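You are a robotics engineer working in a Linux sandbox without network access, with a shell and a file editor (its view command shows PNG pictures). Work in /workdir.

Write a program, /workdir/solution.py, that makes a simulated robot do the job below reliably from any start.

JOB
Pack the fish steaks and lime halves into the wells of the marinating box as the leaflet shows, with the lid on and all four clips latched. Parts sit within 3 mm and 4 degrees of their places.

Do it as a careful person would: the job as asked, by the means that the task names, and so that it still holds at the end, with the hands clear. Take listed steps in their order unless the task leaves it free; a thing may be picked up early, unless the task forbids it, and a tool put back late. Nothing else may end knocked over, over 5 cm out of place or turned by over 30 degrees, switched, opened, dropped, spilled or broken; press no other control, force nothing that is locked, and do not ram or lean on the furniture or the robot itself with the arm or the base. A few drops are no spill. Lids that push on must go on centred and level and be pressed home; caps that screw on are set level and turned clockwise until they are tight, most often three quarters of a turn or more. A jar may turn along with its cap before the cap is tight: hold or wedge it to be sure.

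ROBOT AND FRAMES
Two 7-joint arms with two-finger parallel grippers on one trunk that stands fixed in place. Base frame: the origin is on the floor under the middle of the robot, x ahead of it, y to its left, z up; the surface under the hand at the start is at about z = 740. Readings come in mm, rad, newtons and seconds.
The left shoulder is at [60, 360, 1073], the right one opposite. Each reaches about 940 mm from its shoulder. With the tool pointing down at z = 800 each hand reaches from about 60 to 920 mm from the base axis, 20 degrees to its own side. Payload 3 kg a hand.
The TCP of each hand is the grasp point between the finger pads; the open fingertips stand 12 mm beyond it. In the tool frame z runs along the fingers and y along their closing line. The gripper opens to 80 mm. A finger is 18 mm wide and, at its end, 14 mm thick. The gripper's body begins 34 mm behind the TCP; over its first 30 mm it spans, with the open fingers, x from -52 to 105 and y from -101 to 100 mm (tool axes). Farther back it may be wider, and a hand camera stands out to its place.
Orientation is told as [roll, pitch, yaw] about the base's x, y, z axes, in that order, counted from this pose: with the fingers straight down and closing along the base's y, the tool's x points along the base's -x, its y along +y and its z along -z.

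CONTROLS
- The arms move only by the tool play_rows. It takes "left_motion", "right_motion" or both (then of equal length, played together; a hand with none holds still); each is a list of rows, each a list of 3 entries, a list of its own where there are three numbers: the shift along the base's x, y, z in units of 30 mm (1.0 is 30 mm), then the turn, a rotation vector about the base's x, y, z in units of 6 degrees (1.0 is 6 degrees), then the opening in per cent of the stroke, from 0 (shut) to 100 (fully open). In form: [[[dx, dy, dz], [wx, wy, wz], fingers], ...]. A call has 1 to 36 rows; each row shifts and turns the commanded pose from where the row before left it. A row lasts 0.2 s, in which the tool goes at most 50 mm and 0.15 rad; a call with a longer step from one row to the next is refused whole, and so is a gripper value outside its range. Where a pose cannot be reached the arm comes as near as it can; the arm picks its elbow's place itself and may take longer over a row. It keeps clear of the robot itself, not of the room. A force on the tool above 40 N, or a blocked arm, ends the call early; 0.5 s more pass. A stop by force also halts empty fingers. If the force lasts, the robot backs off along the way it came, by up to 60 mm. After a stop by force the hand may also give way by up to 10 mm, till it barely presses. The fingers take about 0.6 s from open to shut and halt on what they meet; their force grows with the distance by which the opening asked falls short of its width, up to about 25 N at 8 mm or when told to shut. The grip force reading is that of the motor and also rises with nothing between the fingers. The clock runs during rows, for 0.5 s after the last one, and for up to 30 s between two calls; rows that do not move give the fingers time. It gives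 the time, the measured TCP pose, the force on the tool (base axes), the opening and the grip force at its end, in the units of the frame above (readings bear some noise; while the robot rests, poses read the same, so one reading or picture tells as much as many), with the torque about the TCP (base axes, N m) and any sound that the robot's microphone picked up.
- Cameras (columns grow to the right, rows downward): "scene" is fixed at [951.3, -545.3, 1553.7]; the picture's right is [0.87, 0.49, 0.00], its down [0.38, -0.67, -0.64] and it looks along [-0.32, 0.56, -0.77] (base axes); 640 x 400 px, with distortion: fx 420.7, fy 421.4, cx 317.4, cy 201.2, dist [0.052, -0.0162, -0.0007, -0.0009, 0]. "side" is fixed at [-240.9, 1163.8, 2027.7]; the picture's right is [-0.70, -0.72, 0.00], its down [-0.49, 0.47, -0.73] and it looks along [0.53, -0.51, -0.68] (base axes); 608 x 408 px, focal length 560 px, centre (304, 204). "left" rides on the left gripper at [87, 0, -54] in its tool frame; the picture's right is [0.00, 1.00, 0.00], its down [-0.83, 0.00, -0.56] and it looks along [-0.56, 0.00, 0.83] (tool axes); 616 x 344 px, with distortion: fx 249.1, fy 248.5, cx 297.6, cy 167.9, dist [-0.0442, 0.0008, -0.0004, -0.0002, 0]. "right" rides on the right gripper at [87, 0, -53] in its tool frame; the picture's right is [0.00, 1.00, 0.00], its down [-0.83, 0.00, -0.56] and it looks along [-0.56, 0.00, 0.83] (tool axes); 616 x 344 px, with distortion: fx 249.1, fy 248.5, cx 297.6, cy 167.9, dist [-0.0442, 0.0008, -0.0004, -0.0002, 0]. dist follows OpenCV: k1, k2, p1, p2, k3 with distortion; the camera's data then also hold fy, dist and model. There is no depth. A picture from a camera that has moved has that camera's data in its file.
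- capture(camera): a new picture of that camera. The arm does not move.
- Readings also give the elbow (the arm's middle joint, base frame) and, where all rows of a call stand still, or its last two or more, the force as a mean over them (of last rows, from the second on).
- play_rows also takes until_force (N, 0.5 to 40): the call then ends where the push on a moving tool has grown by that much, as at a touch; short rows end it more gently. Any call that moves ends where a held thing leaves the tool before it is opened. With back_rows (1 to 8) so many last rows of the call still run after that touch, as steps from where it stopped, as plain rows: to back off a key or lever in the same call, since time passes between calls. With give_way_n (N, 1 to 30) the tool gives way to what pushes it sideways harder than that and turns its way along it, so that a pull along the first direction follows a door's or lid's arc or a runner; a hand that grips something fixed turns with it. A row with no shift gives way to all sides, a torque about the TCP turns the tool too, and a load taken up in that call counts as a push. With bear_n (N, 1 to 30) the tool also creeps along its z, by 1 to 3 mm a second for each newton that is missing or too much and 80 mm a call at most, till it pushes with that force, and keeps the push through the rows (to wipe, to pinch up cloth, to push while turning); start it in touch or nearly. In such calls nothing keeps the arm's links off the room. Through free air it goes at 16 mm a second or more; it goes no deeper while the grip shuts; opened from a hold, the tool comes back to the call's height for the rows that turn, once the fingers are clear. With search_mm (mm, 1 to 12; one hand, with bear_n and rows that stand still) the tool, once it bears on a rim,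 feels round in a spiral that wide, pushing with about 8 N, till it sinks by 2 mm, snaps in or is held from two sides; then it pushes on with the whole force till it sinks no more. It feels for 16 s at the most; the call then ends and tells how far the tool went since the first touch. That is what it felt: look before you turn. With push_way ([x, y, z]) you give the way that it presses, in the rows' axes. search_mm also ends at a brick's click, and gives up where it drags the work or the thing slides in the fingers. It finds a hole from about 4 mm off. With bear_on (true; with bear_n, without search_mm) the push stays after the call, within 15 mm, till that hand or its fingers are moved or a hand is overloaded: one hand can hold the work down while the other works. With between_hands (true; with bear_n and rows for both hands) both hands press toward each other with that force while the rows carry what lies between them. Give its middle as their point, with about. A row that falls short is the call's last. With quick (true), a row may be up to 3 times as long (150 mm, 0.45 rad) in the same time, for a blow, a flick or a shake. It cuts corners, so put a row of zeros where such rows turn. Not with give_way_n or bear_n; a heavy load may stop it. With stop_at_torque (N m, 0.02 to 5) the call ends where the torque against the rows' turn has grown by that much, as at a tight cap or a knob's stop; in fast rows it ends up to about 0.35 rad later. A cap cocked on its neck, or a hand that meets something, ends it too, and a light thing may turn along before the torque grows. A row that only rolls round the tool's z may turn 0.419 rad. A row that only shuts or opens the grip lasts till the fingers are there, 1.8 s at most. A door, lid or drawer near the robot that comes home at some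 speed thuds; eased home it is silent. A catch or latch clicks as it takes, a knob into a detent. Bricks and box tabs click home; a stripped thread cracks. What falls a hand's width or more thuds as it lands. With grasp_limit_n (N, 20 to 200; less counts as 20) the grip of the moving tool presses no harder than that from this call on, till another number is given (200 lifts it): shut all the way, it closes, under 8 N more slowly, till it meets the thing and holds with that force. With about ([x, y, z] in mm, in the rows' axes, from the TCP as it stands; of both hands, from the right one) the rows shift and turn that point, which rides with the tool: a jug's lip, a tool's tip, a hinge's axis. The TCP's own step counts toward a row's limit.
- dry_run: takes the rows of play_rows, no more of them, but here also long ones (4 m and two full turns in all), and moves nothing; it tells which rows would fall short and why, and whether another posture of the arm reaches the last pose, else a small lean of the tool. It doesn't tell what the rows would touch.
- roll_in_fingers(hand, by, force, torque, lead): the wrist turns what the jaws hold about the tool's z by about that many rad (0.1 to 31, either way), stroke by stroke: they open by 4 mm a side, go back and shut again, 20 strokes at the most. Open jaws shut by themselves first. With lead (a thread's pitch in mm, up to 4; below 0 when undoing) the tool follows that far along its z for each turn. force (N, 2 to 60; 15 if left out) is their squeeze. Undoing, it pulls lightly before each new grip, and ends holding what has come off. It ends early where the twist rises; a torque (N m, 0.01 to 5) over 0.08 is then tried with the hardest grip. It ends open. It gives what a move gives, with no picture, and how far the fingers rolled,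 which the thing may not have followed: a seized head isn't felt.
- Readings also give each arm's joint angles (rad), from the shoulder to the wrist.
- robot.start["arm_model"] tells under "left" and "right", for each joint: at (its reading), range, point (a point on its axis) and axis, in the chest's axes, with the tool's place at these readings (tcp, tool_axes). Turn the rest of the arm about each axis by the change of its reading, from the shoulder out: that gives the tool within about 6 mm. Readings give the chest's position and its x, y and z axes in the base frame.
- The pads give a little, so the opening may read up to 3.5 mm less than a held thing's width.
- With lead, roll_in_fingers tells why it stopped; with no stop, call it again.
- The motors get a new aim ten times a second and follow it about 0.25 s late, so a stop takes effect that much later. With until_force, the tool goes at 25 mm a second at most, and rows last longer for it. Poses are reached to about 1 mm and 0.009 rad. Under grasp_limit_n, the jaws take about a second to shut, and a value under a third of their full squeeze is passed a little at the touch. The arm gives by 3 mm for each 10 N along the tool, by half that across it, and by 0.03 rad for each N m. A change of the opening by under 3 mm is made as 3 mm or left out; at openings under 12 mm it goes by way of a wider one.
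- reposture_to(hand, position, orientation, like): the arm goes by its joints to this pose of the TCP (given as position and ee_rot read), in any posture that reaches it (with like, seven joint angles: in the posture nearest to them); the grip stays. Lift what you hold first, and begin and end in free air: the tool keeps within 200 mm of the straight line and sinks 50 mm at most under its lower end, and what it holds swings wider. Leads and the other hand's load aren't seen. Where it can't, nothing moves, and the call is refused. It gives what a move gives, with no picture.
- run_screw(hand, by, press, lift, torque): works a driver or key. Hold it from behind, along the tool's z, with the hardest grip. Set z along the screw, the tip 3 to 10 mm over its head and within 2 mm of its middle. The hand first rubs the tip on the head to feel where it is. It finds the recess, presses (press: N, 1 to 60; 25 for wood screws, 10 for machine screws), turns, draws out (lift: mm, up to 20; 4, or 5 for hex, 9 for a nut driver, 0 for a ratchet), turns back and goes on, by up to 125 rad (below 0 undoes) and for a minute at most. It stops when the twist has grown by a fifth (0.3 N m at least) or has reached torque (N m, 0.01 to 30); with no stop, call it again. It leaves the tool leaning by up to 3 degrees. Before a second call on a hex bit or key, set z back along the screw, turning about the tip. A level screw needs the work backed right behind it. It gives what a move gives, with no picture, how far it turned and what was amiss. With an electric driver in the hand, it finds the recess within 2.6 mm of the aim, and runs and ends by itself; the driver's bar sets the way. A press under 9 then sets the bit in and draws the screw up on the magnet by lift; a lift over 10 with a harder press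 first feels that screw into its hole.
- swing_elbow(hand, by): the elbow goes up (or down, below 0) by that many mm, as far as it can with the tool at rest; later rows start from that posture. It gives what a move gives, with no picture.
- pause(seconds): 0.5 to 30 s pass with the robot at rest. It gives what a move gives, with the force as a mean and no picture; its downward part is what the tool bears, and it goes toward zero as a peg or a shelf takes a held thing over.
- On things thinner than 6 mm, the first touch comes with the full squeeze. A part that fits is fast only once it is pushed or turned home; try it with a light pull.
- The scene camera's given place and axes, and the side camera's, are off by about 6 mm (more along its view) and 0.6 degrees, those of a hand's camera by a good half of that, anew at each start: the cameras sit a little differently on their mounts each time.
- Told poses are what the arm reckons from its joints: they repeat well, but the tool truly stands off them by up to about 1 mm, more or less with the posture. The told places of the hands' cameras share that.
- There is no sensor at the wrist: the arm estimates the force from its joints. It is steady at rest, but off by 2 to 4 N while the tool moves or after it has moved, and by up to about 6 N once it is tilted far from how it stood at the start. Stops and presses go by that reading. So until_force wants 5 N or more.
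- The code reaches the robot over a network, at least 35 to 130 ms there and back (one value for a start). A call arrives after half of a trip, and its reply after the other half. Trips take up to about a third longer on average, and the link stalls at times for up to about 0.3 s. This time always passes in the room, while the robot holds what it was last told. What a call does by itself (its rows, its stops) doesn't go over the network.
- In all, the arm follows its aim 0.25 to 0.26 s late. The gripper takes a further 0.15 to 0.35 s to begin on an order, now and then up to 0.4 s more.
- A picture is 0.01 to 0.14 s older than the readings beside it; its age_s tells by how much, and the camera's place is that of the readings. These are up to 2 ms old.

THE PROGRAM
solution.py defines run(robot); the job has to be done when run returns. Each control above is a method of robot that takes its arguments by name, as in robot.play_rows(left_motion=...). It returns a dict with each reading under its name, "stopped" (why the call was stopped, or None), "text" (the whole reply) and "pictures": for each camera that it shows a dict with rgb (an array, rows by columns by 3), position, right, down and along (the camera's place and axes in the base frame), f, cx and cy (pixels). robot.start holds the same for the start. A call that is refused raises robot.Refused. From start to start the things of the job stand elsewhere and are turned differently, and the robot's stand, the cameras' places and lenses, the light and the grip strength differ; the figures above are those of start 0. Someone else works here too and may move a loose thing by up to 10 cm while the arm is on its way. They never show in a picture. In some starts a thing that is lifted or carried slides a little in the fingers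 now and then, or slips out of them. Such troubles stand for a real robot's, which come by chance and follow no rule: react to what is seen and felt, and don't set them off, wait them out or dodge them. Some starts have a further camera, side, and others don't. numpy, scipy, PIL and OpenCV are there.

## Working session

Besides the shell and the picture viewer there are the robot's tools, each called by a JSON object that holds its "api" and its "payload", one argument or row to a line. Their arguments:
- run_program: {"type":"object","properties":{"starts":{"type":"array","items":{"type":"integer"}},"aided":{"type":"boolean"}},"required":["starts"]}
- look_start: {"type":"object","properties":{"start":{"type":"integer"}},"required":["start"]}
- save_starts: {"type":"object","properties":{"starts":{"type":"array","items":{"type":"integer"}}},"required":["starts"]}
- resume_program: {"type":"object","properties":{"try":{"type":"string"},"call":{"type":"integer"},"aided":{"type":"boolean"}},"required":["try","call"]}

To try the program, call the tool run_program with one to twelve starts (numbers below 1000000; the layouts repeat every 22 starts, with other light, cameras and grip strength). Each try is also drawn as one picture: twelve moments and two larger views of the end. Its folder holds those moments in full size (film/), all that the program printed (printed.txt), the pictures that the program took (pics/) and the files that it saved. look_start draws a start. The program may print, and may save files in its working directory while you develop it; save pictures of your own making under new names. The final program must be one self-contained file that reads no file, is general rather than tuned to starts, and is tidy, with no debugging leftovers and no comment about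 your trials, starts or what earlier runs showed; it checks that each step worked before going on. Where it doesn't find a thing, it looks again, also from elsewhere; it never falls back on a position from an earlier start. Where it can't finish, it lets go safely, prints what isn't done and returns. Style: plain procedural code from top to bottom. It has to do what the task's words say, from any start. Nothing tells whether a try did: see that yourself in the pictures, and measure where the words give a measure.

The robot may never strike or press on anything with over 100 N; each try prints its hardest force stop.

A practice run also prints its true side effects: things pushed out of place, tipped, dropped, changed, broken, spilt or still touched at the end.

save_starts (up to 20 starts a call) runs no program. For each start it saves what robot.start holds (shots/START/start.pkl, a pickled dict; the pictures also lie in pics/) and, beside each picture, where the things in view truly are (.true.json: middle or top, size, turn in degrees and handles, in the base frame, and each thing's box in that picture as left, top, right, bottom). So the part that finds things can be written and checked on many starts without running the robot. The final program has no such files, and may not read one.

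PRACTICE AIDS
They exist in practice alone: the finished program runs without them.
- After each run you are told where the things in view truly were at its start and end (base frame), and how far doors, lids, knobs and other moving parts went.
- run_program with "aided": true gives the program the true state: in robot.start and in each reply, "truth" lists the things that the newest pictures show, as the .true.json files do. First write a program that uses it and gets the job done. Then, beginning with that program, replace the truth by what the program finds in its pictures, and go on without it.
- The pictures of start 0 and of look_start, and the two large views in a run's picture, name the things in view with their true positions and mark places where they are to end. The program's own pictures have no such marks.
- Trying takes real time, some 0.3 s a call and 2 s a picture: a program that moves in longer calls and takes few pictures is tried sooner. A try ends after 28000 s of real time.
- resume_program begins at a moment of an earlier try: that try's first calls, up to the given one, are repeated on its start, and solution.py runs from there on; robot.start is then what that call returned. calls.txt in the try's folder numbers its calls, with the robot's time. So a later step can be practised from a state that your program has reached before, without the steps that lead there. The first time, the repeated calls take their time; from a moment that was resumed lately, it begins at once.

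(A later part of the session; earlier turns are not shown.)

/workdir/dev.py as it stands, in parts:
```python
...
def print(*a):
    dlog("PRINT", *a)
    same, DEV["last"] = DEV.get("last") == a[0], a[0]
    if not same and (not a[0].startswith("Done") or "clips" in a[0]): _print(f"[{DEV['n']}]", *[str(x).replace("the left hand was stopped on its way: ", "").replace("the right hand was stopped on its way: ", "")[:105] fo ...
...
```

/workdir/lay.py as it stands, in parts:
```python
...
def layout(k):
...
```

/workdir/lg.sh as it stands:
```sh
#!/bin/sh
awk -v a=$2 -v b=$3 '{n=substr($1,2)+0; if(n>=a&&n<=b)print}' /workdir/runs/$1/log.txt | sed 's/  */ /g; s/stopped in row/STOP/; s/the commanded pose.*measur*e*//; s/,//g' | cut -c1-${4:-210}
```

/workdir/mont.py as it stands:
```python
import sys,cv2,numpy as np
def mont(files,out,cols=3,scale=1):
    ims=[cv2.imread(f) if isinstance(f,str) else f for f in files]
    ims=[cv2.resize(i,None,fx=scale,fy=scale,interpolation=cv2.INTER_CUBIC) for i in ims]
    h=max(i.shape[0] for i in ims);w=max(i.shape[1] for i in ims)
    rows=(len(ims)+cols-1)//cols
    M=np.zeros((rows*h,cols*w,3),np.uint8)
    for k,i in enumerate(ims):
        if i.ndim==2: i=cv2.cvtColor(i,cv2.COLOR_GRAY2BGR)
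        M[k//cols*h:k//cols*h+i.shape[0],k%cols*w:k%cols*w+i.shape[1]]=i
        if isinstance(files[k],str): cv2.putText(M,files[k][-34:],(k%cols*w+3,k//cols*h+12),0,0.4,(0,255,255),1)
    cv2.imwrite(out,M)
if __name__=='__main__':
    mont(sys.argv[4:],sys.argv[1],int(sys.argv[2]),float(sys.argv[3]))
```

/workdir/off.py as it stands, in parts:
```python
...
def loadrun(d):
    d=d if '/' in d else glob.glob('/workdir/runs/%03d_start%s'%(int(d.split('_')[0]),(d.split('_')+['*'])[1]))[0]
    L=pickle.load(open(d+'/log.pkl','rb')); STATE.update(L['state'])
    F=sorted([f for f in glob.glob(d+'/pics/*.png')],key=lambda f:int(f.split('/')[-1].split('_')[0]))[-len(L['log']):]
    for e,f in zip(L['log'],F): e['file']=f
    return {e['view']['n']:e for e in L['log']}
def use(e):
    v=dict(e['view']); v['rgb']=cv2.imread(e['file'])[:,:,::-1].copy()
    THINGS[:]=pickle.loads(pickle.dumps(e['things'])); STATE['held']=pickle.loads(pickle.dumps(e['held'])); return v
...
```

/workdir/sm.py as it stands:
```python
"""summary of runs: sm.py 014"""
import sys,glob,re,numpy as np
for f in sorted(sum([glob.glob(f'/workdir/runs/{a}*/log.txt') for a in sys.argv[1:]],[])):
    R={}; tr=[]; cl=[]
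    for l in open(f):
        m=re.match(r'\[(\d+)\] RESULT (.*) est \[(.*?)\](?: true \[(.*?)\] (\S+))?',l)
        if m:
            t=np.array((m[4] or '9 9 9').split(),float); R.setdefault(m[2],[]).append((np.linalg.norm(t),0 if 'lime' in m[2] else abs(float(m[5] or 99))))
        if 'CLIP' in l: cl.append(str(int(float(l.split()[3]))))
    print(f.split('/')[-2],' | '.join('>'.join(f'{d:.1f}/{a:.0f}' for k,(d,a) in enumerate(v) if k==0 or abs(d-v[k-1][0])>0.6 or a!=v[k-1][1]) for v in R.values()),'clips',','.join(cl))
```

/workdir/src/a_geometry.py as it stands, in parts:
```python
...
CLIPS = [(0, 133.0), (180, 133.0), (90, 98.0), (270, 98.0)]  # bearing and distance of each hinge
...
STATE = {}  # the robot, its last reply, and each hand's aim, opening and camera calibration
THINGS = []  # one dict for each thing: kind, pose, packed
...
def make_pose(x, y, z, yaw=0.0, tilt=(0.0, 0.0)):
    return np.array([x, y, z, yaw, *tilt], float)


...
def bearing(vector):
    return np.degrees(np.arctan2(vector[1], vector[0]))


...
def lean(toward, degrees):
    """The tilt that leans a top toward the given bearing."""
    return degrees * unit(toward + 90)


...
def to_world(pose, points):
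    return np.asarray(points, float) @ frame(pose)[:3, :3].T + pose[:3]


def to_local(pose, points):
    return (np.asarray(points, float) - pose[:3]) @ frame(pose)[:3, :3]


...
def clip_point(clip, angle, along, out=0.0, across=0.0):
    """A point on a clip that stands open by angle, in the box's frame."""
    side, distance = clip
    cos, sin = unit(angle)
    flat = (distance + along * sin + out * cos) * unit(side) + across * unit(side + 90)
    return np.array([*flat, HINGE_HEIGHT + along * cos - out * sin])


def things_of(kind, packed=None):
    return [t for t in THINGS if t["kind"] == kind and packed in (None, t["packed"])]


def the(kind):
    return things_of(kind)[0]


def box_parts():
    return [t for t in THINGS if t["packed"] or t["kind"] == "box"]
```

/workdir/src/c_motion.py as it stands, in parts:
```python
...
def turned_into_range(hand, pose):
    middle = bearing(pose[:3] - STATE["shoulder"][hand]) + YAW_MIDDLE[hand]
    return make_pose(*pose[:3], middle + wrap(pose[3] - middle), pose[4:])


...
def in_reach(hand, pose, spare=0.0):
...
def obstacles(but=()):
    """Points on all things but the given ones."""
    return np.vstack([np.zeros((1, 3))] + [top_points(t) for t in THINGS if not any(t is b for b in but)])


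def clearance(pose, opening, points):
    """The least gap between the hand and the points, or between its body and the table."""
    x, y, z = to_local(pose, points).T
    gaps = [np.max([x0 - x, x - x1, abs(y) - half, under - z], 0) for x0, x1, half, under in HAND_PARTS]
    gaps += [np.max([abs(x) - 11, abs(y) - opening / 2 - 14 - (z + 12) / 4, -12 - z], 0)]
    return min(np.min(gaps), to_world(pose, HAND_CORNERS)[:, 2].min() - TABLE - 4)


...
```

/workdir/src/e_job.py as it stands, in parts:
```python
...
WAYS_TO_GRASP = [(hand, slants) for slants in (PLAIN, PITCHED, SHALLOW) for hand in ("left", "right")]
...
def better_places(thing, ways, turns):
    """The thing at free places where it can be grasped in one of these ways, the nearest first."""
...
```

{"api": "run_program", "payload": {
  "starts": [38,39,40,41,42,43],
  "aided": true
}}

```text
start 38: the program ran to its end; ended at 915 s after 502 calls; force stops 0; side effects: none; picture: runs/024_start38/film.png
truly, at the start (base frame, mm): steel marinating box middle [694.0, 266.0, 773.0], turned 1.0 degrees; white upper deck middle [571.0, 530.0, 755.0], turned -93.0 degrees; clear box lid middle [820.0, 642.0, 756.0], turned -104.0 degrees; turmeric rubbed fish steak middle [572.0, -80.0, 751.0], turned 76.0 degrees; turmeric rubbed fish steak middle [446.0, -127.0, 751.0], turned -118.0 degrees; turmeric rubbed fish steak middle [784.0, -77.0, 751.0], turned -37.0 degrees; turmeric rubbed fish steak middle [626.0, 105.0, 749.0], turned 26.0 degrees; turmeric rubbed fish steak middle [650.0, -18.0, 751.0], turned -81.0 degrees; turmeric rubbed fish steak middle [786.0, 34.0, 750.0], turned -144.0 degrees; turmeric rubbed fish steak middle [679.0, -262.0, 749.0], turned 63.0 degrees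; turmeric rubbed fish steak middle [845.0, -197.0, 749.0], turned 45.0 degrees; lime half middle [488.0, 295.0, 754.0], turned -106.0 degrees; lime half middle [469.0, 230.0, 754.0], turned -106.0 degrees; left box clip middle [537.0, 264.0, 781.0], turned to 70.0 degrees (shut 0.0, open 70.0); small steel dish middle [479.0, 263.0, 744.0], turned -106.0 degrees; steel fish board middle [610.0, -75.0, 741.0], turned -90.0 degrees
truly, at the end (base frame, mm): steel marinating box middle [694.0, 266.0, 773.0], turned 1.0 degrees; white upper deck middle [693.0, 267.0, 787.0], turned 1.0 degrees; clear box lid middle [694.0, 266.0, 816.0], turned 1.0 degrees; turmeric rubbed fish steak middle [618.0, 307.0, 755.0], turned 0.0 degrees; turmeric rubbed fish steak middle [767.0, 310.0, 755.0], turned 0.0 degrees; turmeric rubbed fish steak middle [620.0, 223.0, 755.0], turned -179.0 degrees; turmeric rubbed fish steak middle [767.0, 226.0, 785.0], turned -179.0 degrees; turmeric rubbed fish steak middle [768.0, 225.0, 755.0], turned 1.0 degrees; turmeric rubbed fish steak middle [619.0, 309.0, 785.0], turned -179.0 degrees; turmeric rubbed fish steak middle [767.0, 311.0, 785.0], turned -179.0 degrees; turmeric rubbed fish steak middle [621.0, 223.0, 785.0], turned -180.0 degrees; lime half middle [694.0, 212.0, 786.0], turned 150.0 degrees; lime half middle [691.0, 322.0, 786.0], turned 14.0 degrees; back box clip middle [691.0, 388.0, 781.0], turned to 70.0 degrees (shut 0.0, open 70.0)
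truly, parts that move: left box clip turns from 0 (shut) to 70 (open) degrees: 70 at the start, 70 to 70 on the way, 70 at the end; back box clip turns from 0 (shut) to 70 (open) degrees: 70 at the start, 70 to 70 on the way, 70 at the end; front box clip turns from 0 (shut) to 70 (open) degrees: 70 at the start, 70 to 70 on the way, 70 at the end; right box clip turns from 0 (shut) to 70 (open) degrees: 70 at the start, 17.1 to 70 on the way, 17.1 at the end
[472] Trouble with the clips: the clip is out of reach
[500] Giving up: too many troubles with the clips. Not done: the clips

start 39: the program ran to its end; ended at 1022 s after 555 calls; force stops 0; side effects: none; picture: runs/024_start39/film.png
truly, at the start (base frame, mm): steel marinating box middle [669.0, 240.0, 773.0], turned 86.0 degrees; white upper deck middle [616.0, 552.0, 755.0], turned -83.0 degrees; clear box lid middle [875.0, 528.0, 756.0], turned 3.0 degrees; turmeric rubbed fish steak middle [435.0, -54.0, 751.0], turned 159.0 degrees; turmeric rubbed fish steak middle [440.0, -177.0, 751.0], turned 90.0 degrees; turmeric rubbed fish steak middle [557.0, -147.0, 751.0], turned -71.0 degrees; turmeric rubbed fish steak middle [491.0, -297.0, 749.0], turned -51.0 degrees; turmeric rubbed fish steak middle [675.0, 9.0, 750.0], turned 13.0 degrees; turmeric rubbed fish steak middle [647.0, -261.0, 750.0], turned 112.0 degrees; turmeric rubbed fish steak middle [832.0, 45.0, 749.0], turned 118.0 degrees; turmeric rubbed fish steak middle [835.0, -121.0, 749.0], turned -170.0 degrees; lime half middle [468.0, 134.0, 754.0], turned -72.0 degrees; lime half middle [489.0, 69.0, 754.0], turned -72.0 degrees; back box clip middle [548.0, 247.0, 781.0], turned to 70.0 degrees (shut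 0.0, open 70.0); steel fish board middle [608.0, -118.0, 741.0], turned -89.0 degrees; right box clip middle [679.0, 396.0, 781.0], turned to 70.0 degrees (shut 0.0, open 70.0)
truly, at the end (base frame, mm): steel marinating box middle [669.0, 240.0, 773.0], turned 86.0 degrees; white upper deck middle [669.0, 240.0, 787.0], turned -94.0 degrees; clear box lid middle [669.0, 240.0, 816.0], turned 86.0 degrees; turmeric rubbed fish steak middle [631.0, 315.0, 755.0], turned 87.0 degrees; turmeric rubbed fish steak middle [716.0, 310.0, 755.0], turned -96.0 degrees; turmeric rubbed fish steak middle [622.0, 170.0, 755.0], turned -94.0 degrees; turmeric rubbed fish steak middle [707.0, 164.0, 755.0], turned -93.0 degrees; turmeric rubbed fish steak middle [715.0, 310.0, 785.0], turned 87.0 degrees; turmeric rubbed fish steak middle [632.0, 314.0, 785.0], turned -94.0 degrees; turmeric rubbed fish steak middle [622.0, 171.0, 785.0], turned -94.0 degrees; turmeric rubbed fish steak middle [706.0, 165.0, 785.0], turned 86.0 degrees; lime half middle [615.0, 244.0, 786.0], turned -136.0 degrees; lime half middle [723.0, 236.0, 786.0], turned 104.0 degrees; right box clip middle [678.0, 373.0, 798.0], turned to 0.0 degrees (shut 0.0, open 70.0)
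truly, parts that move: back box clip turns from 0 (shut) to 70 (open) degrees: 70 at the start, 0.1 to 70 on the way, 0.1 at the end; right box clip turns from 0 (shut) to 70 (open) degrees: 70 at the start, 0 to 70 on the way, 0 at the end; left box clip turns from 0 (shut) to 70 (open) degrees: 70 at the start, 0 to 70 on the way, 0 at the end; front box clip turns from 0 (shut) to 70 (open) degrees: 70 at the start, 0.1 to 70 on the way, 0.1 at the end
[264] Trouble with the upper steaks: stopped in row 5 (left hand): the held thing left the tool; the commanded 
[553] Done: the clips

start 40: the program ran to its end; ended at 1115 s after 582 calls; force stops 1, the hardest at 40 N; side effects: none; picture: runs/024_start40/film.png
truly, at the start (base frame, mm): steel marinating box middle [652.0, 185.0, 773.0], turned -85.0 degrees; white upper deck middle [557.0, 473.0, 755.0], turned -83.0 degrees; clear box lid middle [833.0, 507.0, 756.0], turned -168.0 degrees; turmeric rubbed fish steak middle [514.0, -213.0, 751.0], turned 76.0 degrees; turmeric rubbed fish steak middle [607.0, -106.0, 751.0], turned -109.0 degrees; turmeric rubbed fish steak middle [832.0, -280.0, 750.0], turned -151.0 degrees; turmeric rubbed fish steak middle [634.0, -338.0, 750.0], turned -87.0 degrees; turmeric rubbed fish steak middle [803.0, -7.0, 749.0], turned 3.0 degrees; turmeric rubbed fish steak middle [821.0, -161.0, 751.0], turned 23.0 degrees; turmeric rubbed fish steak middle [719.0, -111.0, 751.0], turned 122.0 degrees; turmeric rubbed fish steak middle [614.0, -248.0, 751.0], turned 8.0 degrees; lime half middle [470.0, 127.0, 754.0], turned -92.0 degrees; lime half middle [468.0, 59.0, 754.0], turned -92.0 degrees; left box clip middle [639.0, 341.0, 781.0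], turned to 70.0 degrees (shut 0.0, open 70.0); front box clip middle [531.0, 174.0, 781.0], turned to 70.0 degrees (shut 0.0, open 70.0); back box clip middle [774.0, 196.0, 781.0], turned to 70.0 degrees (shut 0.0, open 70.0)
truly, at the end (base frame, mm): steel marinating box middle [651.0, 185.0, 773.0], turned -85.0 degrees; white upper deck middle [651.0, 185.0, 787.0], turned -85.0 degrees; clear box lid middle [651.0, 185.0, 816.0], turned -85.0 degrees; turmeric rubbed fish steak middle [688.0, 260.0, 755.0], turned 95.0 degrees; turmeric rubbed fish steak middle [603.0, 255.0, 755.0], turned -85.0 degrees; turmeric rubbed fish steak middle [613.0, 109.0, 785.0], turned 94.0 degrees; turmeric rubbed fish steak middle [602.0, 254.0, 785.0], turned -86.0 degrees; turmeric rubbed fish steak middle [698.0, 117.0, 785.0], turned 94.0 degrees; turmeric rubbed fish steak middle [688.0, 261.0, 785.0], turned -85.0 degrees; turmeric rubbed fish steak middle [615.0, 108.0, 755.0], turned 95.0 degrees; turmeric rubbed fish steak middle [699.0, 115.0, 755.0], turned -85.0 degrees; lime half middle [596.0, 182.0, 786.0], turned -88.0 degrees; lime half middle [704.0, 189.0, 786.0], turned 92.0 degrees; left box clip middle [638.0, 318.0, 798.0], turned to 0.0 degrees (shut 0.0, open 70.0)
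truly, parts that move: left box clip turns from 0 (shut) to 70 (open) degrees: 70 at the start, 0 to 70 on the way, 0 at the end; front box clip turns from 0 (shut) to 70 (open) degrees: 70 at the start, 0.1 to 70 on the way, 0.1 at the end; back box clip turns from 0 (shut) to 70 (open) degrees: 70 at the start, 0.1 to 70 on the way, 0.1 at the end; right box clip turns from 0 (shut) to 70 (open) degrees: 70 at the start, 0 to 70 on the way, 0 at the end
[580] Done: the clips

start 41: the program ran to its end; ended at 1068 s after 557 calls; force stops 0; side effects: none; picture: runs/024_start41/film.png
truly, at the start (base frame, mm): steel marinating box middle [703.0, 207.0, 773.0], turned -103.0 degrees; white upper deck middle [598.0, 551.0, 755.0], turned -95.0 degrees; clear box lid middle [864.0, 537.0, 756.0], turned -167.0 degrees; turmeric rubbed fish steak middle [518.0, -73.0, 751.0], turned -9.0 degrees; turmeric rubbed fish steak middle [491.0, -289.0, 751.0], turned 56.0 degrees; turmeric rubbed fish steak middle [573.0, -147.0, 751.0], turned -178.0 degrees; turmeric rubbed fish steak middle [657.0, -241.0, 751.0], turned 34.0 degrees; turmeric rubbed fish steak middle [623.0, -36.0, 750.0], turned 122.0 degrees; turmeric rubbed fish steak middle [895.0, -210.0, 749.0], turned 84.0 degrees; turmeric rubbed fish steak middle [813.0, -59.0, 751.0], turned -97.0 degrees; turmeric rubbed fish steak middle [818.0, -273.0, 751.0], turned -100.0 degrees; lime half middle [510.0, 208.0, 754.0], turned -83.0 degrees; lime half middle [519.0, 140.0, 754.0], turned -83.0 degrees; front box clip middle [584.0, 233.0, 781.0], turned to 70.0 degrees (shut 0.0, open 70.0); left box clip middle [737.0, 360.0, 781.0], turned to 70.0 degrees (shut 0.0,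 open 70.0); small steel dish middle [515.0, 174.0, 744.0], turned -83.0 degrees
truly, at the end (base frame, mm): steel marinating box middle [702.0, 206.0, 773.0], turned -103.0 degrees; white upper deck middle [701.0, 207.0, 787.0], turned -102.0 degrees; clear box lid middle [701.0, 207.0, 816.0], turned -102.0 degrees; turmeric rubbed fish steak middle [676.0, 287.0, 755.0], turned -103.0 degrees; turmeric rubbed fish steak middle [727.0, 126.0, 755.0], turned 78.0 degrees; turmeric rubbed fish steak middle [645.0, 145.0, 755.0], turned 78.0 degrees; turmeric rubbed fish steak middle [675.0, 287.0, 785.0], turned 78.0 degrees; turmeric rubbed fish steak middle [759.0, 269.0, 755.0], turned -103.0 degrees; turmeric rubbed fish steak middle [727.0, 126.0, 785.0], turned 78.0 degrees; turmeric rubbed fish steak middle [645.0, 146.0, 785.0], turned 76.0 degrees; turmeric rubbed fish steak middle [757.0, 269.0, 785.0], turned 78.0 degrees; lime half middle [647.0, 218.0, 786.0], turned -125.0 degrees; lime half middle [754.0, 195.0, 786.0], turned 101.0 degrees; left box clip middle [731.0, 337.0, 798.0], turned to 0.0 degrees (shut 0.0, open 70.0)
truly, parts that move: front box clip turns from 0 (shut) to 70 (open) degrees: 70 at the start, 0 to 70 on the way, 0 at the end; left box clip turns from 0 (shut) to 70 (open) degrees: 70 at the start, 0 to 70 on the way, 0 at the end; right box clip turns from 0 (shut) to 70 (open) degrees: 70 at the start, 0 to 70 on the way, 0 at the end; back box clip turns from 0 (shut) to 70 (open) degrees: 70 at the start, 0.1 to 70 on the way, 0.1 at the end
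[555] Done: the clips

start 42: the program ran to its end; ended at 988 s after 565 calls; force stops 1, the hardest at 40 N; side effects: none; picture: runs/024_start42/film.png
truly, at the start (base frame, mm): steel marinating box middle [645.0, 291.0, 773.0], turned -82.0 degrees; white upper deck middle [534.0, 592.0, 755.0], turned -98.0 degrees; clear box lid middle [886.0, 618.0, 756.0], turned -59.0 degrees; turmeric rubbed fish steak middle [442.0, -10.0, 751.0], turned 169.0 degrees; turmeric rubbed fish steak middle [529.0, -127.0, 751.0], turned 39.0 degrees; turmeric rubbed fish steak middle [570.0, -18.0, 751.0], turned -92.0 degrees; turmeric rubbed fish steak middle [820.0, 166.0, 749.0], turned -94.0 degrees; turmeric rubbed fish steak middle [653.0, 17.0, 751.0], turned -82.0 degrees; turmeric rubbed fish steak middle [625.0, -154.0, 751.0], turned -111.0 degrees; turmeric rubbed fish steak middle [731.0, 62.0, 750.0], turned 81.0 degrees; turmeric rubbed fish steak middle [749.0, -90.0, 751.0], turned -116.0 degrees; lime half middle [460.0, 206.0, 754.0], turned -88.0 degrees; lime half middle [462.0, 138.0, 754.0], turned -88.0 degrees; left box clip middle [622.0, 446.0, 781.0], turned to 70.0 degrees (shut 0.0, open 70.0); front box clip middle [524.0, 273.0, 781.0], turned to 70.0 degrees (shut 0.0, open 70.0); right box clip middle [668.0, 136.0, 781.0], turned to 70.0 degrees (shut 0.0, open 70.0)
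truly, at the end (base frame, mm): steel marinating box middle [644.0, 292.0, 773.0], turned -82.0 degrees; white upper deck middle [643.0, 292.0, 787.0], turned -82.0 degrees; clear box lid middle [644.0, 291.0, 816.0], turned -82.0 degrees; turmeric rubbed fish steak middle [591.0, 357.0, 755.0], turned 98.0 degrees; turmeric rubbed fish steak middle [612.0, 213.0, 755.0], turned -82.0 degrees; turmeric rubbed fish steak middle [676.0, 370.0, 755.0], turned 97.0 degrees; turmeric rubbed fish steak middle [695.0, 227.0, 785.0], turned -81.0 degrees; turmeric rubbed fish steak middle [695.0, 224.0, 755.0], turned -82.0 degrees; turmeric rubbed fish steak middle [591.0, 359.0, 785.0], turned 98.0 degrees; turmeric rubbed fish steak middle [612.0, 214.0, 785.0], turned 98.0 degrees; turmeric rubbed fish steak middle [676.0, 372.0, 785.0], turned -82.0 degrees; lime half middle [588.0, 284.0, 786.0], turned 115.0 degrees; lime half middle [697.0, 300.0, 786.0], turned 85.0 degrees; left box clip middle [625.0, 424.0, 798.0], turned to 0.0 degrees (shut 0.0, open 70.0)
truly, parts that move: left box clip turns from 0 (shut) to 70 (open) degrees: 70 at the start, 0 to 70 on the way, 0 at the end; front box clip turns from 0 (shut) to 70 (open) degrees: 70 at the start, 0.1 to 70 on the way, 0.1 at the end; right box clip turns from 0 (shut) to 70 (open) degrees: 70 at the start, 0 to 70 on the way, 0 at the end; back box clip turns from 0 (shut) to 70 (open) degrees: 70 at the start, 0.1 to 70 on the way, 0.1 at the end
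[80] Trouble with the lower steaks: stopped in row 5 (left hand): the held thing left the tool; the commanded 
[563] Done: the clips

start 43: the program ran to its end; ended at 894 s after 444 calls; force stops 0; side effects: none; picture: runs/024_start43/film.png
truly, at the start (base frame, mm): steel marinating box middle [720.0, 315.0, 773.0], turned 179.0 degrees; white upper deck middle [655.0, 605.0, 755.0], turned -77.0 degrees; clear box lid middle [903.0, 637.0, 756.0], turned -87.0 degrees; turmeric rubbed fish steak middle [620.0, -239.0, 749.0], turned 160.0 degrees; turmeric rubbed fish steak middle [814.0, 38.0, 751.0], turned 81.0 degrees; turmeric rubbed fish steak middle [719.0, -181.0, 749.0], turned -2.0 degrees; turmeric rubbed fish steak middle [620.0, -80.0, 751.0], turned -98.0 degrees; turmeric rubbed fish steak middle [696.0, 68.0, 751.0], turned 18.0 degrees; turmeric rubbed fish steak middle [700.0, -81.0, 751.0], turned -95.0 degrees; turmeric rubbed fish steak middle [490.0, 35.0, 751.0], turned -157.0 degrees; turmeric rubbed fish steak middle [810.0, -133.0, 751.0], turned -71.0 degrees; lime half middle [510.0, 224.0, 754.0], turned -85.0 degrees; lime half middle [517.0, 156.0, 754.0], turned -85.0 degrees; right box clip middle [563.0, 319.0, 781.0], turned to 70.0 degrees (shut 0.0, open 70.0); small steel dish middle [514.0, 190.0, 744.0], turned -85.0 degrees; steel fish board middle [660.0, -25.0, 741.0], turned -90.0 degrees
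truly, at the end (base frame, mm): steel marinating box middle [720.0, 315.0, 773.0], turned 179.0 degrees; white upper deck middle [721.0, 317.0, 787.0], turned -1.0 degrees; clear box lid middle [903.0, 637.0, 756.0], turned -87.0 degrees; turmeric rubbed fish steak middle [646.0, 275.0, 785.0], turned -2.0 degrees; turmeric rubbed fish steak middle [794.0, 358.0, 785.0], turned 179.0 degrees; turmeric rubbed fish steak middle [647.0, 360.0, 785.0], turned 179.0 degrees; turmeric rubbed fish steak middle [793.0, 271.0, 755.0], turned -1.0 degrees; turmeric rubbed fish steak middle [649.0, 360.0, 755.0], turned -2.0 degrees; turmeric rubbed fish steak middle [796.0, 357.0, 755.0], turned -2.0 degrees; turmeric rubbed fish steak middle [646.0, 275.0, 755.0], turned 178.0 degrees; turmeric rubbed fish steak middle [793.0, 271.0, 785.0], turned -2.0 degrees; lime half middle [718.0, 261.0, 786.0], turned -176.0 degrees; lime half middle [722.0, 372.0, 786.0], turned 93.0 degrees; front box clip middle [723.0, 437.0, 781.0], turned to 70.0 degrees (shut 0.0, open 70.0); right box clip middle [563.0, 319.0, 781.0], turned to 70.0 degrees (shut 0.0, open 70.0)
truly, parts that move: right box clip turns from 0 (shut) to 70 (open) degrees: 70 at the start, 70 to 70 on the way, 70 at the end; front box clip turns from 0 (shut) to 70 (open) degrees: 70 at the start, 70 to 70 on the way, 70 at the end; left box clip turns from 0 (shut) to 70 (open) degrees: 70 at the start, 70 to 70 on the way, 70 at the end; back box clip turns from 0 (shut) to 70 (open) degrees: 70 at the start, 70 to 70 on the way, 70 at the end
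[434] Trouble with the lid: the lid lies out of reach
[442] Giving up: too many troubles with the lid. Not done: the lid, the clips
```

```bash
cd /workdir && python3 sm.py 024; grep -h REPOSTURE runs/024_*/log.txt | cut -c1-120; for s in 38 43; do grep "spot leaflet" runs/024_start$s/log.txt; done; ./lg.sh 024_start43 428 436 200; cat off.py lay.py
```

```text
024_start38 0.9/1 | 1.5/0>0.8/0 | 1.2/1 | 1.8/0 | 1.4/0 | 1.6/0 | 1.3/0 | 1.1/0 | 2.1/0 | 1.8/0 | 1.4/1 | 0.0/1 clips 70,16,16,16,16,17,16,17
024_start39 0.8/1 | 0.8/2 | 1.3/1 | 1.3/1 | 1.0/0 | 0.9/0 | 0.1/0 | 1.1/0 | 0.8/1 | 0.8/0 | 0.2/1 | 1.0/0 clips 70,1,70,0,70,0,70,1
024_start40 2.2/1>0.9/0>1.5/1 | 0.5/0 | 1.7/0 | 0.9/0 | 0.0/0 | 1.6/0 | 1.9/0 | 1.0/0 | 0.8/0 | 2.1/0 | 1.0/0 | 1.4/0 clips 70,0,70,0,70,1,70,1
024_start41 0.6/0 | 1.0/1 | 0.2/1 | 1.1/0 | 1.0/0 | 2.3/0>1.6/0 | 0.7/0 | 0.6/1 | 1.7/1 | 1.3/2 | 1.2/0 | 0.0/0 clips 70,1,70,3,70,0,70,0
024_start42 1.4/1 | 0.5/0 | 1.9/1 | 1.3/1 | 0.0/1 | 1.9/0 | 1.4/0 | 1.4/0>2.2/0 | 2.8/1 | 0.6/0 | 1.1/1 | 1.0/0 clips 70,0,70,0,70,15,0,70,1
024_start43 1.6/1>0.8/1 | 0.2/1 | 1.6/0 | 1.8/1 | 2.2/0 | 2.1/0 | 2.0/0 | 2.2/0>0.9/1 | 1.1/0 | 1.2/1 | 2.1/0 clips 
[222] REPOSTURE left [-0.3  0.2  0.1  2.2 -0.   0.8 -3.2] 454.2 None
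[14] spot leaflet 0.62@[861, 171, 2] 0.51@[468, 456, -6] 0.44@[1122, 591, 0]
[14] spot leaflet 0.59@[885, 144, 0] 0.49@[1122, 606, 0] 0.49@[582, 507, 12]
[428] fit check_box deck [720.7 314.8 772. 178.2 0. 0. ] 0.79 0.80 ERR [-0.3 -2.2 -0. ] -0.8 tilt 0.0
[428] spot steak 0.95@[648 359 0]
[428] fit inspect steak [647.7 359.3 776. 177.2 0. 0. ] 0.88 1.00 ERR [ 0.7 -0.7 -0. ] -1.8 tilt 0.0
[428] marks inspect True [0.2 0.4 0. 1.6] ERR [ 0.9 -0.3 -0. ] -0.2 tilt 0.0
[428] RESULT steak(73-4336) est [ 0.9 0.1 -0. 0.5 0. 0. ] true [ 1.3 0.2 -0. ] 0.0 tilt 0.0 True
[429] move fly l 10 [790.1 214.2 848.5] [ 0.1 25.4 -91.5] F [1.4 -0.4 -1.6] op 80.0 0.0 t 813.5 
[430] fit check_box deck [721. 315.8 772. 178.2 0. 0. ] 0.88 0.55 ERR [ 0. -1.2 -0. ] -0.8 tilt 0.0
[430] spot steak 0.95@[792 270 0]
[430] fit inspect steak [792.4 270.2 776. 177.7 0. 0. ] 0.91 1.00 ERR [-0.6 -0.8 -0. ] -0.3 tilt 0.0
[430] marks inspect True [-0.3 -1.2 0. 0.6] ERR [-0.9 -2. -0. ] 0.3 tilt 0.0
[430] RESULT steak(-734336) est [0.3 1.3 0. 0. 0. 0. ] true [-1.2 -1.1 0. ] -1.0 tilt 0.0 True
[431] move fly l 8 [793.9 301.4 848.3] [ 0.1 25.4 -91.6] F [1.9 -1.1 -1.9] op 80.0 0.1 t 816.3 
[432] fit check_box deck [720.8 315.9 772. 178.2 0. 0. ] 0.75 0.85 ERR [-0.2 -1.1 -0. ] -0.8 tilt 0.0
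[432] spot steak 0.95@[794 356 0]
[432] fit inspect steak [794.5 356.6 776. 178.2 0. 0. ] 0.81 1.00 ERR [ 0.5 -1.4 -0. ] -0.8 tilt 0.0
[432] marks inspect True [-1.1 -0.4 0. 0.4] ERR [-0.6 -1.8 -0. ] -0.3 tilt 0.0
[432] RESULT steak(-73-4336) est [1.3 0.3 0. 0.3 0. 0. ] true [ 0.2 -2. 0. ] 0.0 tilt 0.0 True
[432] PRINT Done: the upper steaks
[433] move fly l 13 [873.5 586.0 913.7] [ 0.1 25.4 -121.6] F [2.3 -1.5 -1.8] op 80.0 0.2 t 820.5 
[434] spot lid 0.81@[905 635 92]
[434] fit confirm lid [904. 635.7 740. 92.2 0. 0. ] 0.80 0.89 ERR [ 1. -1.3 0. ] -0.8 tilt 0.0
[434] PRINT Trouble with the lid: the lid lies out of reach
[435] move fly l 3 [874.2 588.8 913.6] [ 0.1 25.4 -121.6] F [2.0 -0.7 -1.0] op 80.0 0.1 t 834.6 
[436] spot lid 0.83@[904 635 92]
[436] fit confirm lid [904. 635.9 740. 92.3 0. 0. ] 0.85 0.90 ERR [ 1. -1.1 0. ] -0.7 tilt 0.0
[436] PRINT Trouble with the lid: the lid lies out of reach
import glob,pickle,json,time,sys
exec(''.join(open(f).read() for f in sorted(glob.glob('/workdir/src/*.py'))))
from mont import mont
from scipy.spatial.transform import Rotation as Rot
np.set_printoptions(precision=2,suppress=True,linewidth=200)
def reset():
    STATE.update(mount={h:np.zeros(6) for h in('left','right')},gain={}); THINGS.clear()
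def mkview(pic,r,h):
    T=np.eye(4);T[:3,:3]=Rot.from_euler('xyz',r[h+'_ee_rot']).as_matrix();T[:3,3]=r[h+'_position']
    return dict(pic,hand=h,opening=r[h+'_opening'],hand_pose=pose_of(T))
def oldview(f,h='left'):
    d=pickle.load(open(f,'rb')); return mkview(d['pic'],d['r'],h)
def new(kind,*p,packed=False):
    return dict(kind=kind,pose=make_pose(*p),packed=packed)
def draw(view,things,s=2,crop=None):
    im=cv2.resize(np.clip(view['rgb']*STATE['gain'][view['hand']]*150,0,255).astype(np.uint8)[:,:,::-1],None,fx=s,fy=s,interpolation=cv2.INTER_CUBIC)
    for t in things:
        P,N,F,ok=match_edges(view,t,2.5); U=project(view,to_world(t['pose'],P))
        for u,f,o,n in zip(U,F,ok,N):
            g=o and abs((u-f)@n)<1.2
            cv2.circle(im,tuple(np.round((u+.5)*s-.5).astype(int).tolist()),1,(0,255,0) if g else (255,0,255),-1)
    if crop:
        c=(project(view,things[0]['pose'][:3]+[0,0,10])*s).astype(int); im=np.pad(im,((crop,crop),(crop,crop),(0,0)));c=np.clip(c,0,[616*s,344*s]); im=im[c[1]:c[1]+2*crop,c[0]:c[0]+2*crop]
    return np.ascontiguousarray(im)
NAMES = {"steak": "steak", "lime": "lime half", "deck": "deck", "lid": "box lid", "box": "marinating box", "leaflet": "leaflet", "dish": "dish"}
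HALF = {"steak": 9, "lime": 10, "deck": 15, "lid": 16, "box": 33, "leaflet": 133, "dish": 4}
def loadrun(d):
    d=d if '/' in d else glob.glob('/workdir/runs/%03d_start%s'%(int(d.split('_')[0]),(d.split('_')+['*'])[1]))[0]
    L=pickle.load(open(d+'/log.pkl','rb')); STATE.update(L['state'])
    F=sorted([f for f in glob.glob(d+'/pics/*.png')],key=lambda f:int(f.split('/')[-1].split('_')[0]))[-len(L['log']):]
    for e,f in zip(L['log'],F): e['file']=f
    return {e['view']['n']:e for e in L['log']}
def use(e):
    v=dict(e['view']); v['rgb']=cv2.imread(e['file'])[:,:,::-1].copy()
    THINGS[:]=pickle.loads(pickle.dumps(e['things'])); STATE['held']=pickle.loads(pickle.dumps(e['held'])); return v
def truepose(e,kind,near):
    L=[t for t in e['truth'] if NAMES[kind] in t['name'] and 'centre' in t]
    if not L: return None
    t=min(L,key=lambda t:np.linalg.norm(np.array(t['centre'])-near[:3]))
    held=e['held'] and e['held']['kind']==kind
    p=make_pose(*t['centre'],t['yaw'],e['view']['hand_pose'][4:] if held else (0,0))
    p[:3]=to_world(p,[0,0,-HALF[kind]]); return p
def ortho(v,pose,z,w,h,s=5,grid=10,img=None):
    X,Y=np.meshgrid(np.arange(-w*s,w*s+1)/s,-np.arange(-h*s,h*s+1)/s)
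    P=to_world(pose,np.stack([X,Y,0*X+z],-1)); uv=project(v,P).astype(np.float32)
    if img is None: img=np.clip(v['rgb']*STATE['gain'][v['hand']]*170,0,255).astype(np.uint8)[:,:,::-1].copy()
    im=cv2.remap(img,uv,None,cv2.INTER_CUBIC)
    if im.ndim==2: im=cv2.cvtColor(im,cv2.COLOR_GRAY2BGR)
    if grid:
      for gx in range(-(w//grid)*grid,w+1,grid):
        for gy in range(-(h//grid)*grid,h+1,grid):
            cv2.circle(im,(int((gx+w)*s),int((h-gy)*s)),1 if gx==0 and gy==0 else 0,(0,255,255),-1)
    return im
def subject(e):
    v=e['view']
    if 'inspect' in e['stack'] and 'measure_box' not in e['stack']: return np.array([*v['position'][:2],790])
    return v['hand_pose'][:3]

def cases(d,kind):
    """(category, entry, true pose) for the pictures of one run that show a thing of this kind at work"""
    R=loadrun(d); out=[]; prev=None
    for n,e in R.items():
        st=e['stack']; v=e['view']; held=e['held']
        cat='top' if 'confirm' in st else 'well' if 'inspect' in st and 'measure_box' not in st else ('ref' if held else 'close') if st[-1]=='pick' else 'hover' if held and 'measure_box' not in st else None
        if not cat or (held and held['kind']!=kind): continue
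        if cat in('top','well'):
            d_=rotation([0,0,0])@(v['along']*np.cos(np.radians(9))-v['down']*np.sin(np.radians(9))); z=790 if cat=='well' and any(t['kind']=='deck' and t['packed'] for t in e['things']) else 750
            near=v['position']+d_*(z-v['position'][2])/d_[2]
        else: near=v['hand_pose'][:3]-[0,0,10 if held else 35]
        p=truepose(e,kind,near)
        if p is None or apart(p,near)>22: continue
        if cat=='ref': p[4:]=0
        out.append((cat,e,p))
    return out
from off import *
def layout(k):
    T={}
    for f in glob.glob(f'shots/{k}/pics/*.true.json')+glob.glob(f'shots/{k}/*.true.json'):
        d=json.load(open(f)); d=d['things'] if isinstance(d,dict) else d
        for t in d:
            if 'centre' in t: T[t['name'],tuple(t['centre'])]=t
    THINGS.clear()
    for t in T.values():
        for kind,nm in NAMES.items():
            if nm in t['name'] and kind!='dish':
                p=make_pose(*t['centre'][:2],t['centre'][2]-HALF[kind],t['yaw'])
                if kind=='leaflet': p[3]+=90; p=compose(p,make_pose(-67,0,0))
                THINGS.append(dict(kind=kind,pose=p,packed=False))
    THINGS.extend([dict(l,kind='dish') for l in things_of('lime')])
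    STATE.update(shoulder={'left':np.array([60,360,1073.]),'right':np.array([60,-360,1073.])},aim={h:p.copy() for h,p in PARKED.items()},clips=dict.fromkeys(CLIPS,70),held=None,beyond=[])
    STATE["table"] = cv2.convexHull(obstacles(things_of("leaflet"))[1:, :2].astype(np.float32))
if __name__=='__main__':
  for k in range(22):
    layout(k); out=[]
    if not things_of('leaflet'): out.append('noleaf')
    for kind in ['steak']*4+['deck','lime','lime']+['steak']*4+['lid']:
        things = sorted(things_of(kind, packed=False), key=lambda t: apart(t["pose"], STATE["shoulder"]["left"]))
        if not things: out.append('-'); continue
        ways = [(hand, thing, slants) for hand, slants in WAYS_TO_GRASP for thing in things]
        way = next((way for way in ways if plan_grasp(*way) is not None), None)
        if way is None: out.append(f"NONE {kind}{things[0]['pose'][[0,1,3]].astype(int)}"); forget(things[:1]); continue
        if way[2] is PLAIN: out.append(way[0][0])
        else:
            g=compose(inverse(way[1]['pose']),plan_grasp(*way)); out.append(f"{way[0][0]}({wrap(g[3],180):.0f},{g[4:]@unit(g[3]+90):.0f},{g[4:]@unit(g[3]):.0f})")
        forget([way[1]])
    print(k,*out)
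```

View /workdir/runs/024_start43/film.png

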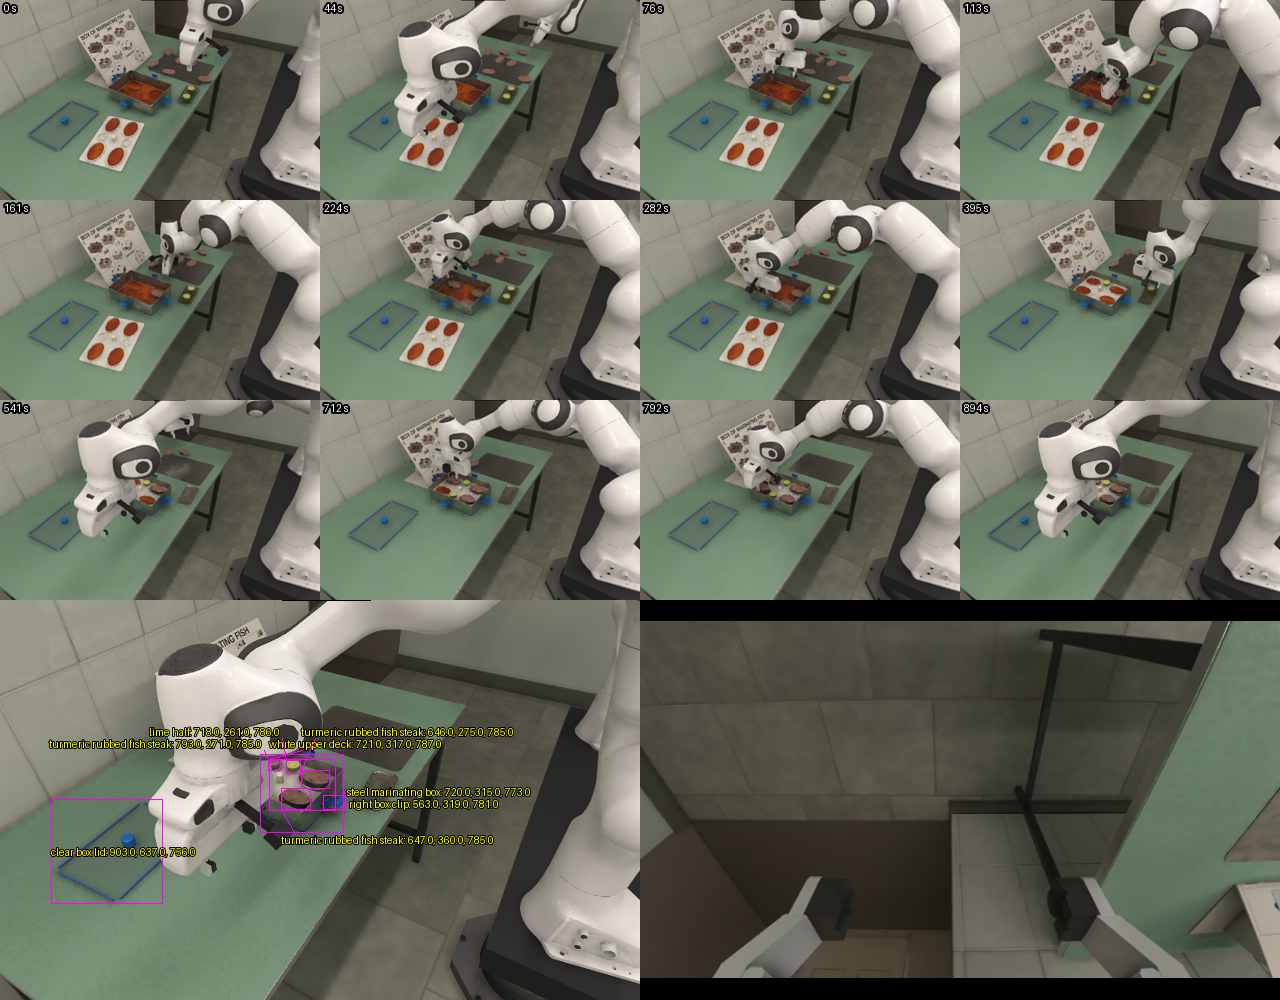

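```bash
cd /workdir && cat > t1.py <<'EOF'
from off import *
R=loadrun('24_43'); e=R[436]; v=use(e); STATE.update(e['state'])
lid=the('lid'); print(STATE['table'][:,0].astype(int).tolist())
print([ (t['kind'],t['pose'][:2].astype(int).tolist(),t['packed']) for t in THINGS if not t['packed']])
n=0
for there in better_places(lid,WAYS_TO_GRASP[2:4],[0]):
    print(there['pose']); n+=1
    if n>5: break
print('---')
R=loadrun('24_38'); n=[k for k in R if k<=472][-1]; e=R[n]; v=use(e); STATE.update(e['state']); print(the('leaflet')['pose'],the('box')['pose'])
box=the('box')['pose']; clip=CLIPS[0]; pts=obstacles(box_parts())
for out in (52,45,24):
  p=to_world(box,clip_point(clip,0,33,out)); toward=bearing(STATE['shoulder']['left']-p)
  for turn in (0,180):
    print(out,p,turn,[(s,int(in_reach('left',q)),int(clearance(q,0,pts))) for s in range(0,41,4) for q in [turned_into_range('left',make_pose(*p,box[3]+turn,lean(toward,s)))]])
EOF
python3 t1.py; ./lg.sh 024_start38 462 473 200
```

```text
[[1001, 507], [1000, 537], [997, 613], [994, 704], [994, 719], [992, 765], [929, 763], [914, 762], [804, 758], [719, 748], [703, 745], [596, 722], [550, 712], [535, 709], [452, 229], [452, 214], [452, 23], [454, 17], [584, -243], [589, -249], [596, -255], [605, -260], [614, -264], [624, -265], [633, -265], [641, -264], [822, -169], [827, -164], [831, -158]]
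[('leaflet', [885, 144], False), ('box', [720, 315], False), ('lid', [904, 635], False), ('dish', [513, 153], False), ('dish', [507, 222], False)]
[740.    20.   740.    92.19   0.     0.  ]
[720.    20.   740.    92.19   0.     0.  ]
[720.    20.   740.    92.19   0.     0.  ]
[700.    20.   740.    92.19   0.     0.  ]
[700.    20.   740.    92.19   0.     0.  ]
[740.     0.   740.    92.19   0.     0.  ]
---
[861. 171. 740.   2.   0.   0.] [694.74 266.56 740.     0.74   0.     0.  ]
52 [879.73 268.95 806.  ] 0 [(0, 0, -17), (4, 0, -9), (8, 0, -5), (12, 1, -4), (16, 1, -3), (20, 1, -3), (24, 1, -3), (28, 1, -2), (32, 1, -2), (36, 1, -2), (40, 1, -1)]
52 [879.73 268.95 806.  ] 180 [(0, 0, -17), (4, 0, -11), (8, 0, -10), (12, 1, -10), (16, 1, -9), (20, 1, -8), (24, 1, -8), (28, 1, -7), (32, 1, -5), (36, 1, -2), (40, 1, -1)]
45 [872.73 268.86 806.  ] 0 [(0, 0, -11), (4, 0, -4), (8, 1, -1), (12, 1, 1), (16, 1, 1), (20, 1, 1), (24, 1, 0), (28, 1, 0), (32, 1, 1), (36, 1, 1), (40, 1, 2)]
45 [872.73 268.86 806.  ] 180 [(0, 0, -12), (4, 0, -11), (8, 1, -10), (12, 1, -10), (16, 1, -9), (20, 1, -8), (24, 1, -7), (28, 1, -7), (32, 1, -3), (36, 1, 1), (40, 1, 2)]
24 [851.73 268.59 806.  ] 0 [(0, 0, 2), (4, 1, 7), (8, 1, 12), (12, 1, 13), (16, 1, 15), (20, 1, 16), (24, 1, 17), (28, 1, 17), (32, 1, 16), (36, 1, 14), (40, 1, 13)]
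24 [851.73 268.59 806.  ] 180 [(0, 0, -12), (4, 1, -11), (8, 1, -10), (12, 1, -10), (16, 1, -9), (20, 1, -5), (24, 1, 0), (28, 1, 7), (32, 1, 10), (36, 1, 14), (40, 1, 13)]
[462] move fly l 3 [723.5 218.8 933.2] [ 0.4 25. -58.7] F [0.1 -0.3 0.3] op 80.0 0.1 t 842.6 
[463] spot lid 0.86@[693 266 0]
[463] fit check_box lid [694.5 266. 800. 0.5 0. 0. ] 0.76 0.88 ERR [ 0.5 -0. 0. ] 0.5 tilt 0.0
[464] move fly l 13 [814.0 213.2 870.0] [ 0.3 25.2 -103.9] F [-0.7 0.3 -0.2] op 80.0 0.1 t 846.5 
[465] CLIP 0 70.0 true {}
[466] move fly l 22 [862.2 268.8 823.8] [ -1.3 -11.9 1.1] F [-0.1 0.1 -0.3] op 46.1 0.1 t 852.0 
[467] move trim l 3 [861.7 268.3 813.5] [ -1.5 -11.6 0.8] F [-0.6 1.5 0.7] op 46.1 0.0 t 853.1 
[468] move raise_clip l 7 [862.2 269.3 787.9] [ -1.9 -11.9 0.9] F [1.0 0.4 1.4] op 46.1 0.0 t 855.0 
[469] fingers raise_clip l 5 [862.2 269.1 787.9] [ -1.9 -11.9 0.9] F [0.7 0.4 1.5] op 32.2 10.4 t 857.0 
[470] raise_clip latch l 15 [840.5 269.0 808.3] [ -1.3 -12.3 0.8] F [3.3 -1.2 -3.5] op 32.2 10.0 t 860.5 
[471] fingers release l 5 [839.9 269.8 809.3] [ -1.6 -11.8 0.8] F [0.9 -0.2 -0.3] op 46.2 0.1 t 862.4 
[472] move rise l 4 [839.9 269.3 864.3] [ -1.6 -11.9 0.9] F [0.0 0.0 -0.5] op 46.2 0.1 t 863.8 
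[472] PRINT Trouble with the clips: the clip is out of reach
[473] move fly l 11 [750.5 268.9 934.6] [-0.1 24.7 0.6] F [1.7 -0.2 -1.2] op 80.0 0.0 t 867.1 
```

```bash
cd /workdir && ls shots | sort -n | tr '\n' ' '; cat > t2.py <<'EOF'
from lay import *
for k in range(22):
    layout(k); b=the('box')['pose']; l=things_of('leaflet'); 
    g=min(to_local(l[0]['pose'],to_world(b,clip_point(c,0,0)))[0]*-1 for c in CLIPS) if l else 0
    print(k,'box',b[[0,1,3]].astype(int),'leaf',l and l[0]['pose'][[0,1,3]].astype(int),'hinge gap %.0f'%g,*[(kd,t['pose'][[0,1,3]].astype(int).tolist()) for kd in('lid','deck') for t in things_of(kd)])
EOF
python3 t2.py
```

```text
0 1 2 3 4 5 6 7 8 9 10 11 12 13 14 15 16 17 18 19 20 21 0 box [ 741  189 -118] leaf [] hinge gap 0 ('lid', [931, 546, 180]) ('deck', [608, 525, -104])
1 box [742 275  47] leaf [] hinge gap 0 ('lid', [832, 701, -113]) ('deck', [585, 622, -93])
2 box [494 289  27] leaf [745 241   0] hinge gap 132 ('lid', [654, 608, 1]) ('deck', [351, 603, -112])
3 box [681 160  11] leaf [] hinge gap 0 ('lid', [755, 579, 68]) ('deck', [505, 472, 90])
4 box [733 225 -77] leaf [] hinge gap 0 ('lid', [753, 531, -93]) ('deck', [531, 570, 94])
5 box [681 176  71] leaf [] hinge gap 0 ('lid', [853, 520, -75]) ('deck', [534, 620, -95])
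6 box [701 174  92] leaf [] hinge gap 0 ('lid', [878, 607, 44]) ('deck', [596, 571, 87])
7 box [ 742  238 -145] leaf [] hinge gap 0 ('lid', [880, 667, 80]) ('deck', [601, 555, -97])
8 box [ 758  126 -108] leaf [] hinge gap 0 ('lid', [781, 431, -92]) ('deck', [568, 438, 86])
9 box [ 742  191 -168] leaf [] hinge gap 0 ('lid', [859, 515, -95]) ('deck', [603, 485, -173])
10 box [ 695  225 -107] leaf [] hinge gap 0 ('lid', [824, 601, -92]) ('deck', [564, 573, -98])
11 box [646 192 -23] leaf [] hinge gap 0 ('lid', [832, 526, 69]) ('deck', [472, 512, -91])
12 box [630 326 -91] leaf [] hinge gap 0 ('lid', [848, 748, -3]) ('deck', [560, 639, -84])
13 box [ 630  151 -114] leaf [] hinge gap 0 ('lid', [850, 503, 78]) ('deck', [530, 507, -88])
14 box [639 269  93] leaf [] hinge gap 0 ('lid', [850, 618, -51]) ('deck', [551, 596, -90])
15 box [619 197 104] leaf [] hinge gap 0 ('lid', [768, 522, 173]) ('deck', [498, 620, -99])
16 box [694 266   1] leaf [] hinge gap 0 ('lid', [820, 642, -104]) ('deck', [571, 530, -93])
17 box [669 240  86] leaf [] hinge gap 0 ('lid', [875, 528, 3]) ('deck', [616, 552, -83])
18 box [652 185 -85] leaf [] hinge gap 0 ('lid', [833, 508, -168]) ('deck', [557, 473, -83])
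19 box [ 703  207 -103] leaf [] hinge gap 0 ('lid', [864, 537, -167]) ('deck', [598, 551, -95])
20 box [645 291 -82] leaf [] hinge gap 0 ('lid', [886, 619, -59]) ('deck', [534, 592, -98])
21 box [720 316 179] leaf [] hinge gap 0 ('lid', [903, 637, -87]) ('deck', [655, 605, -77])
```

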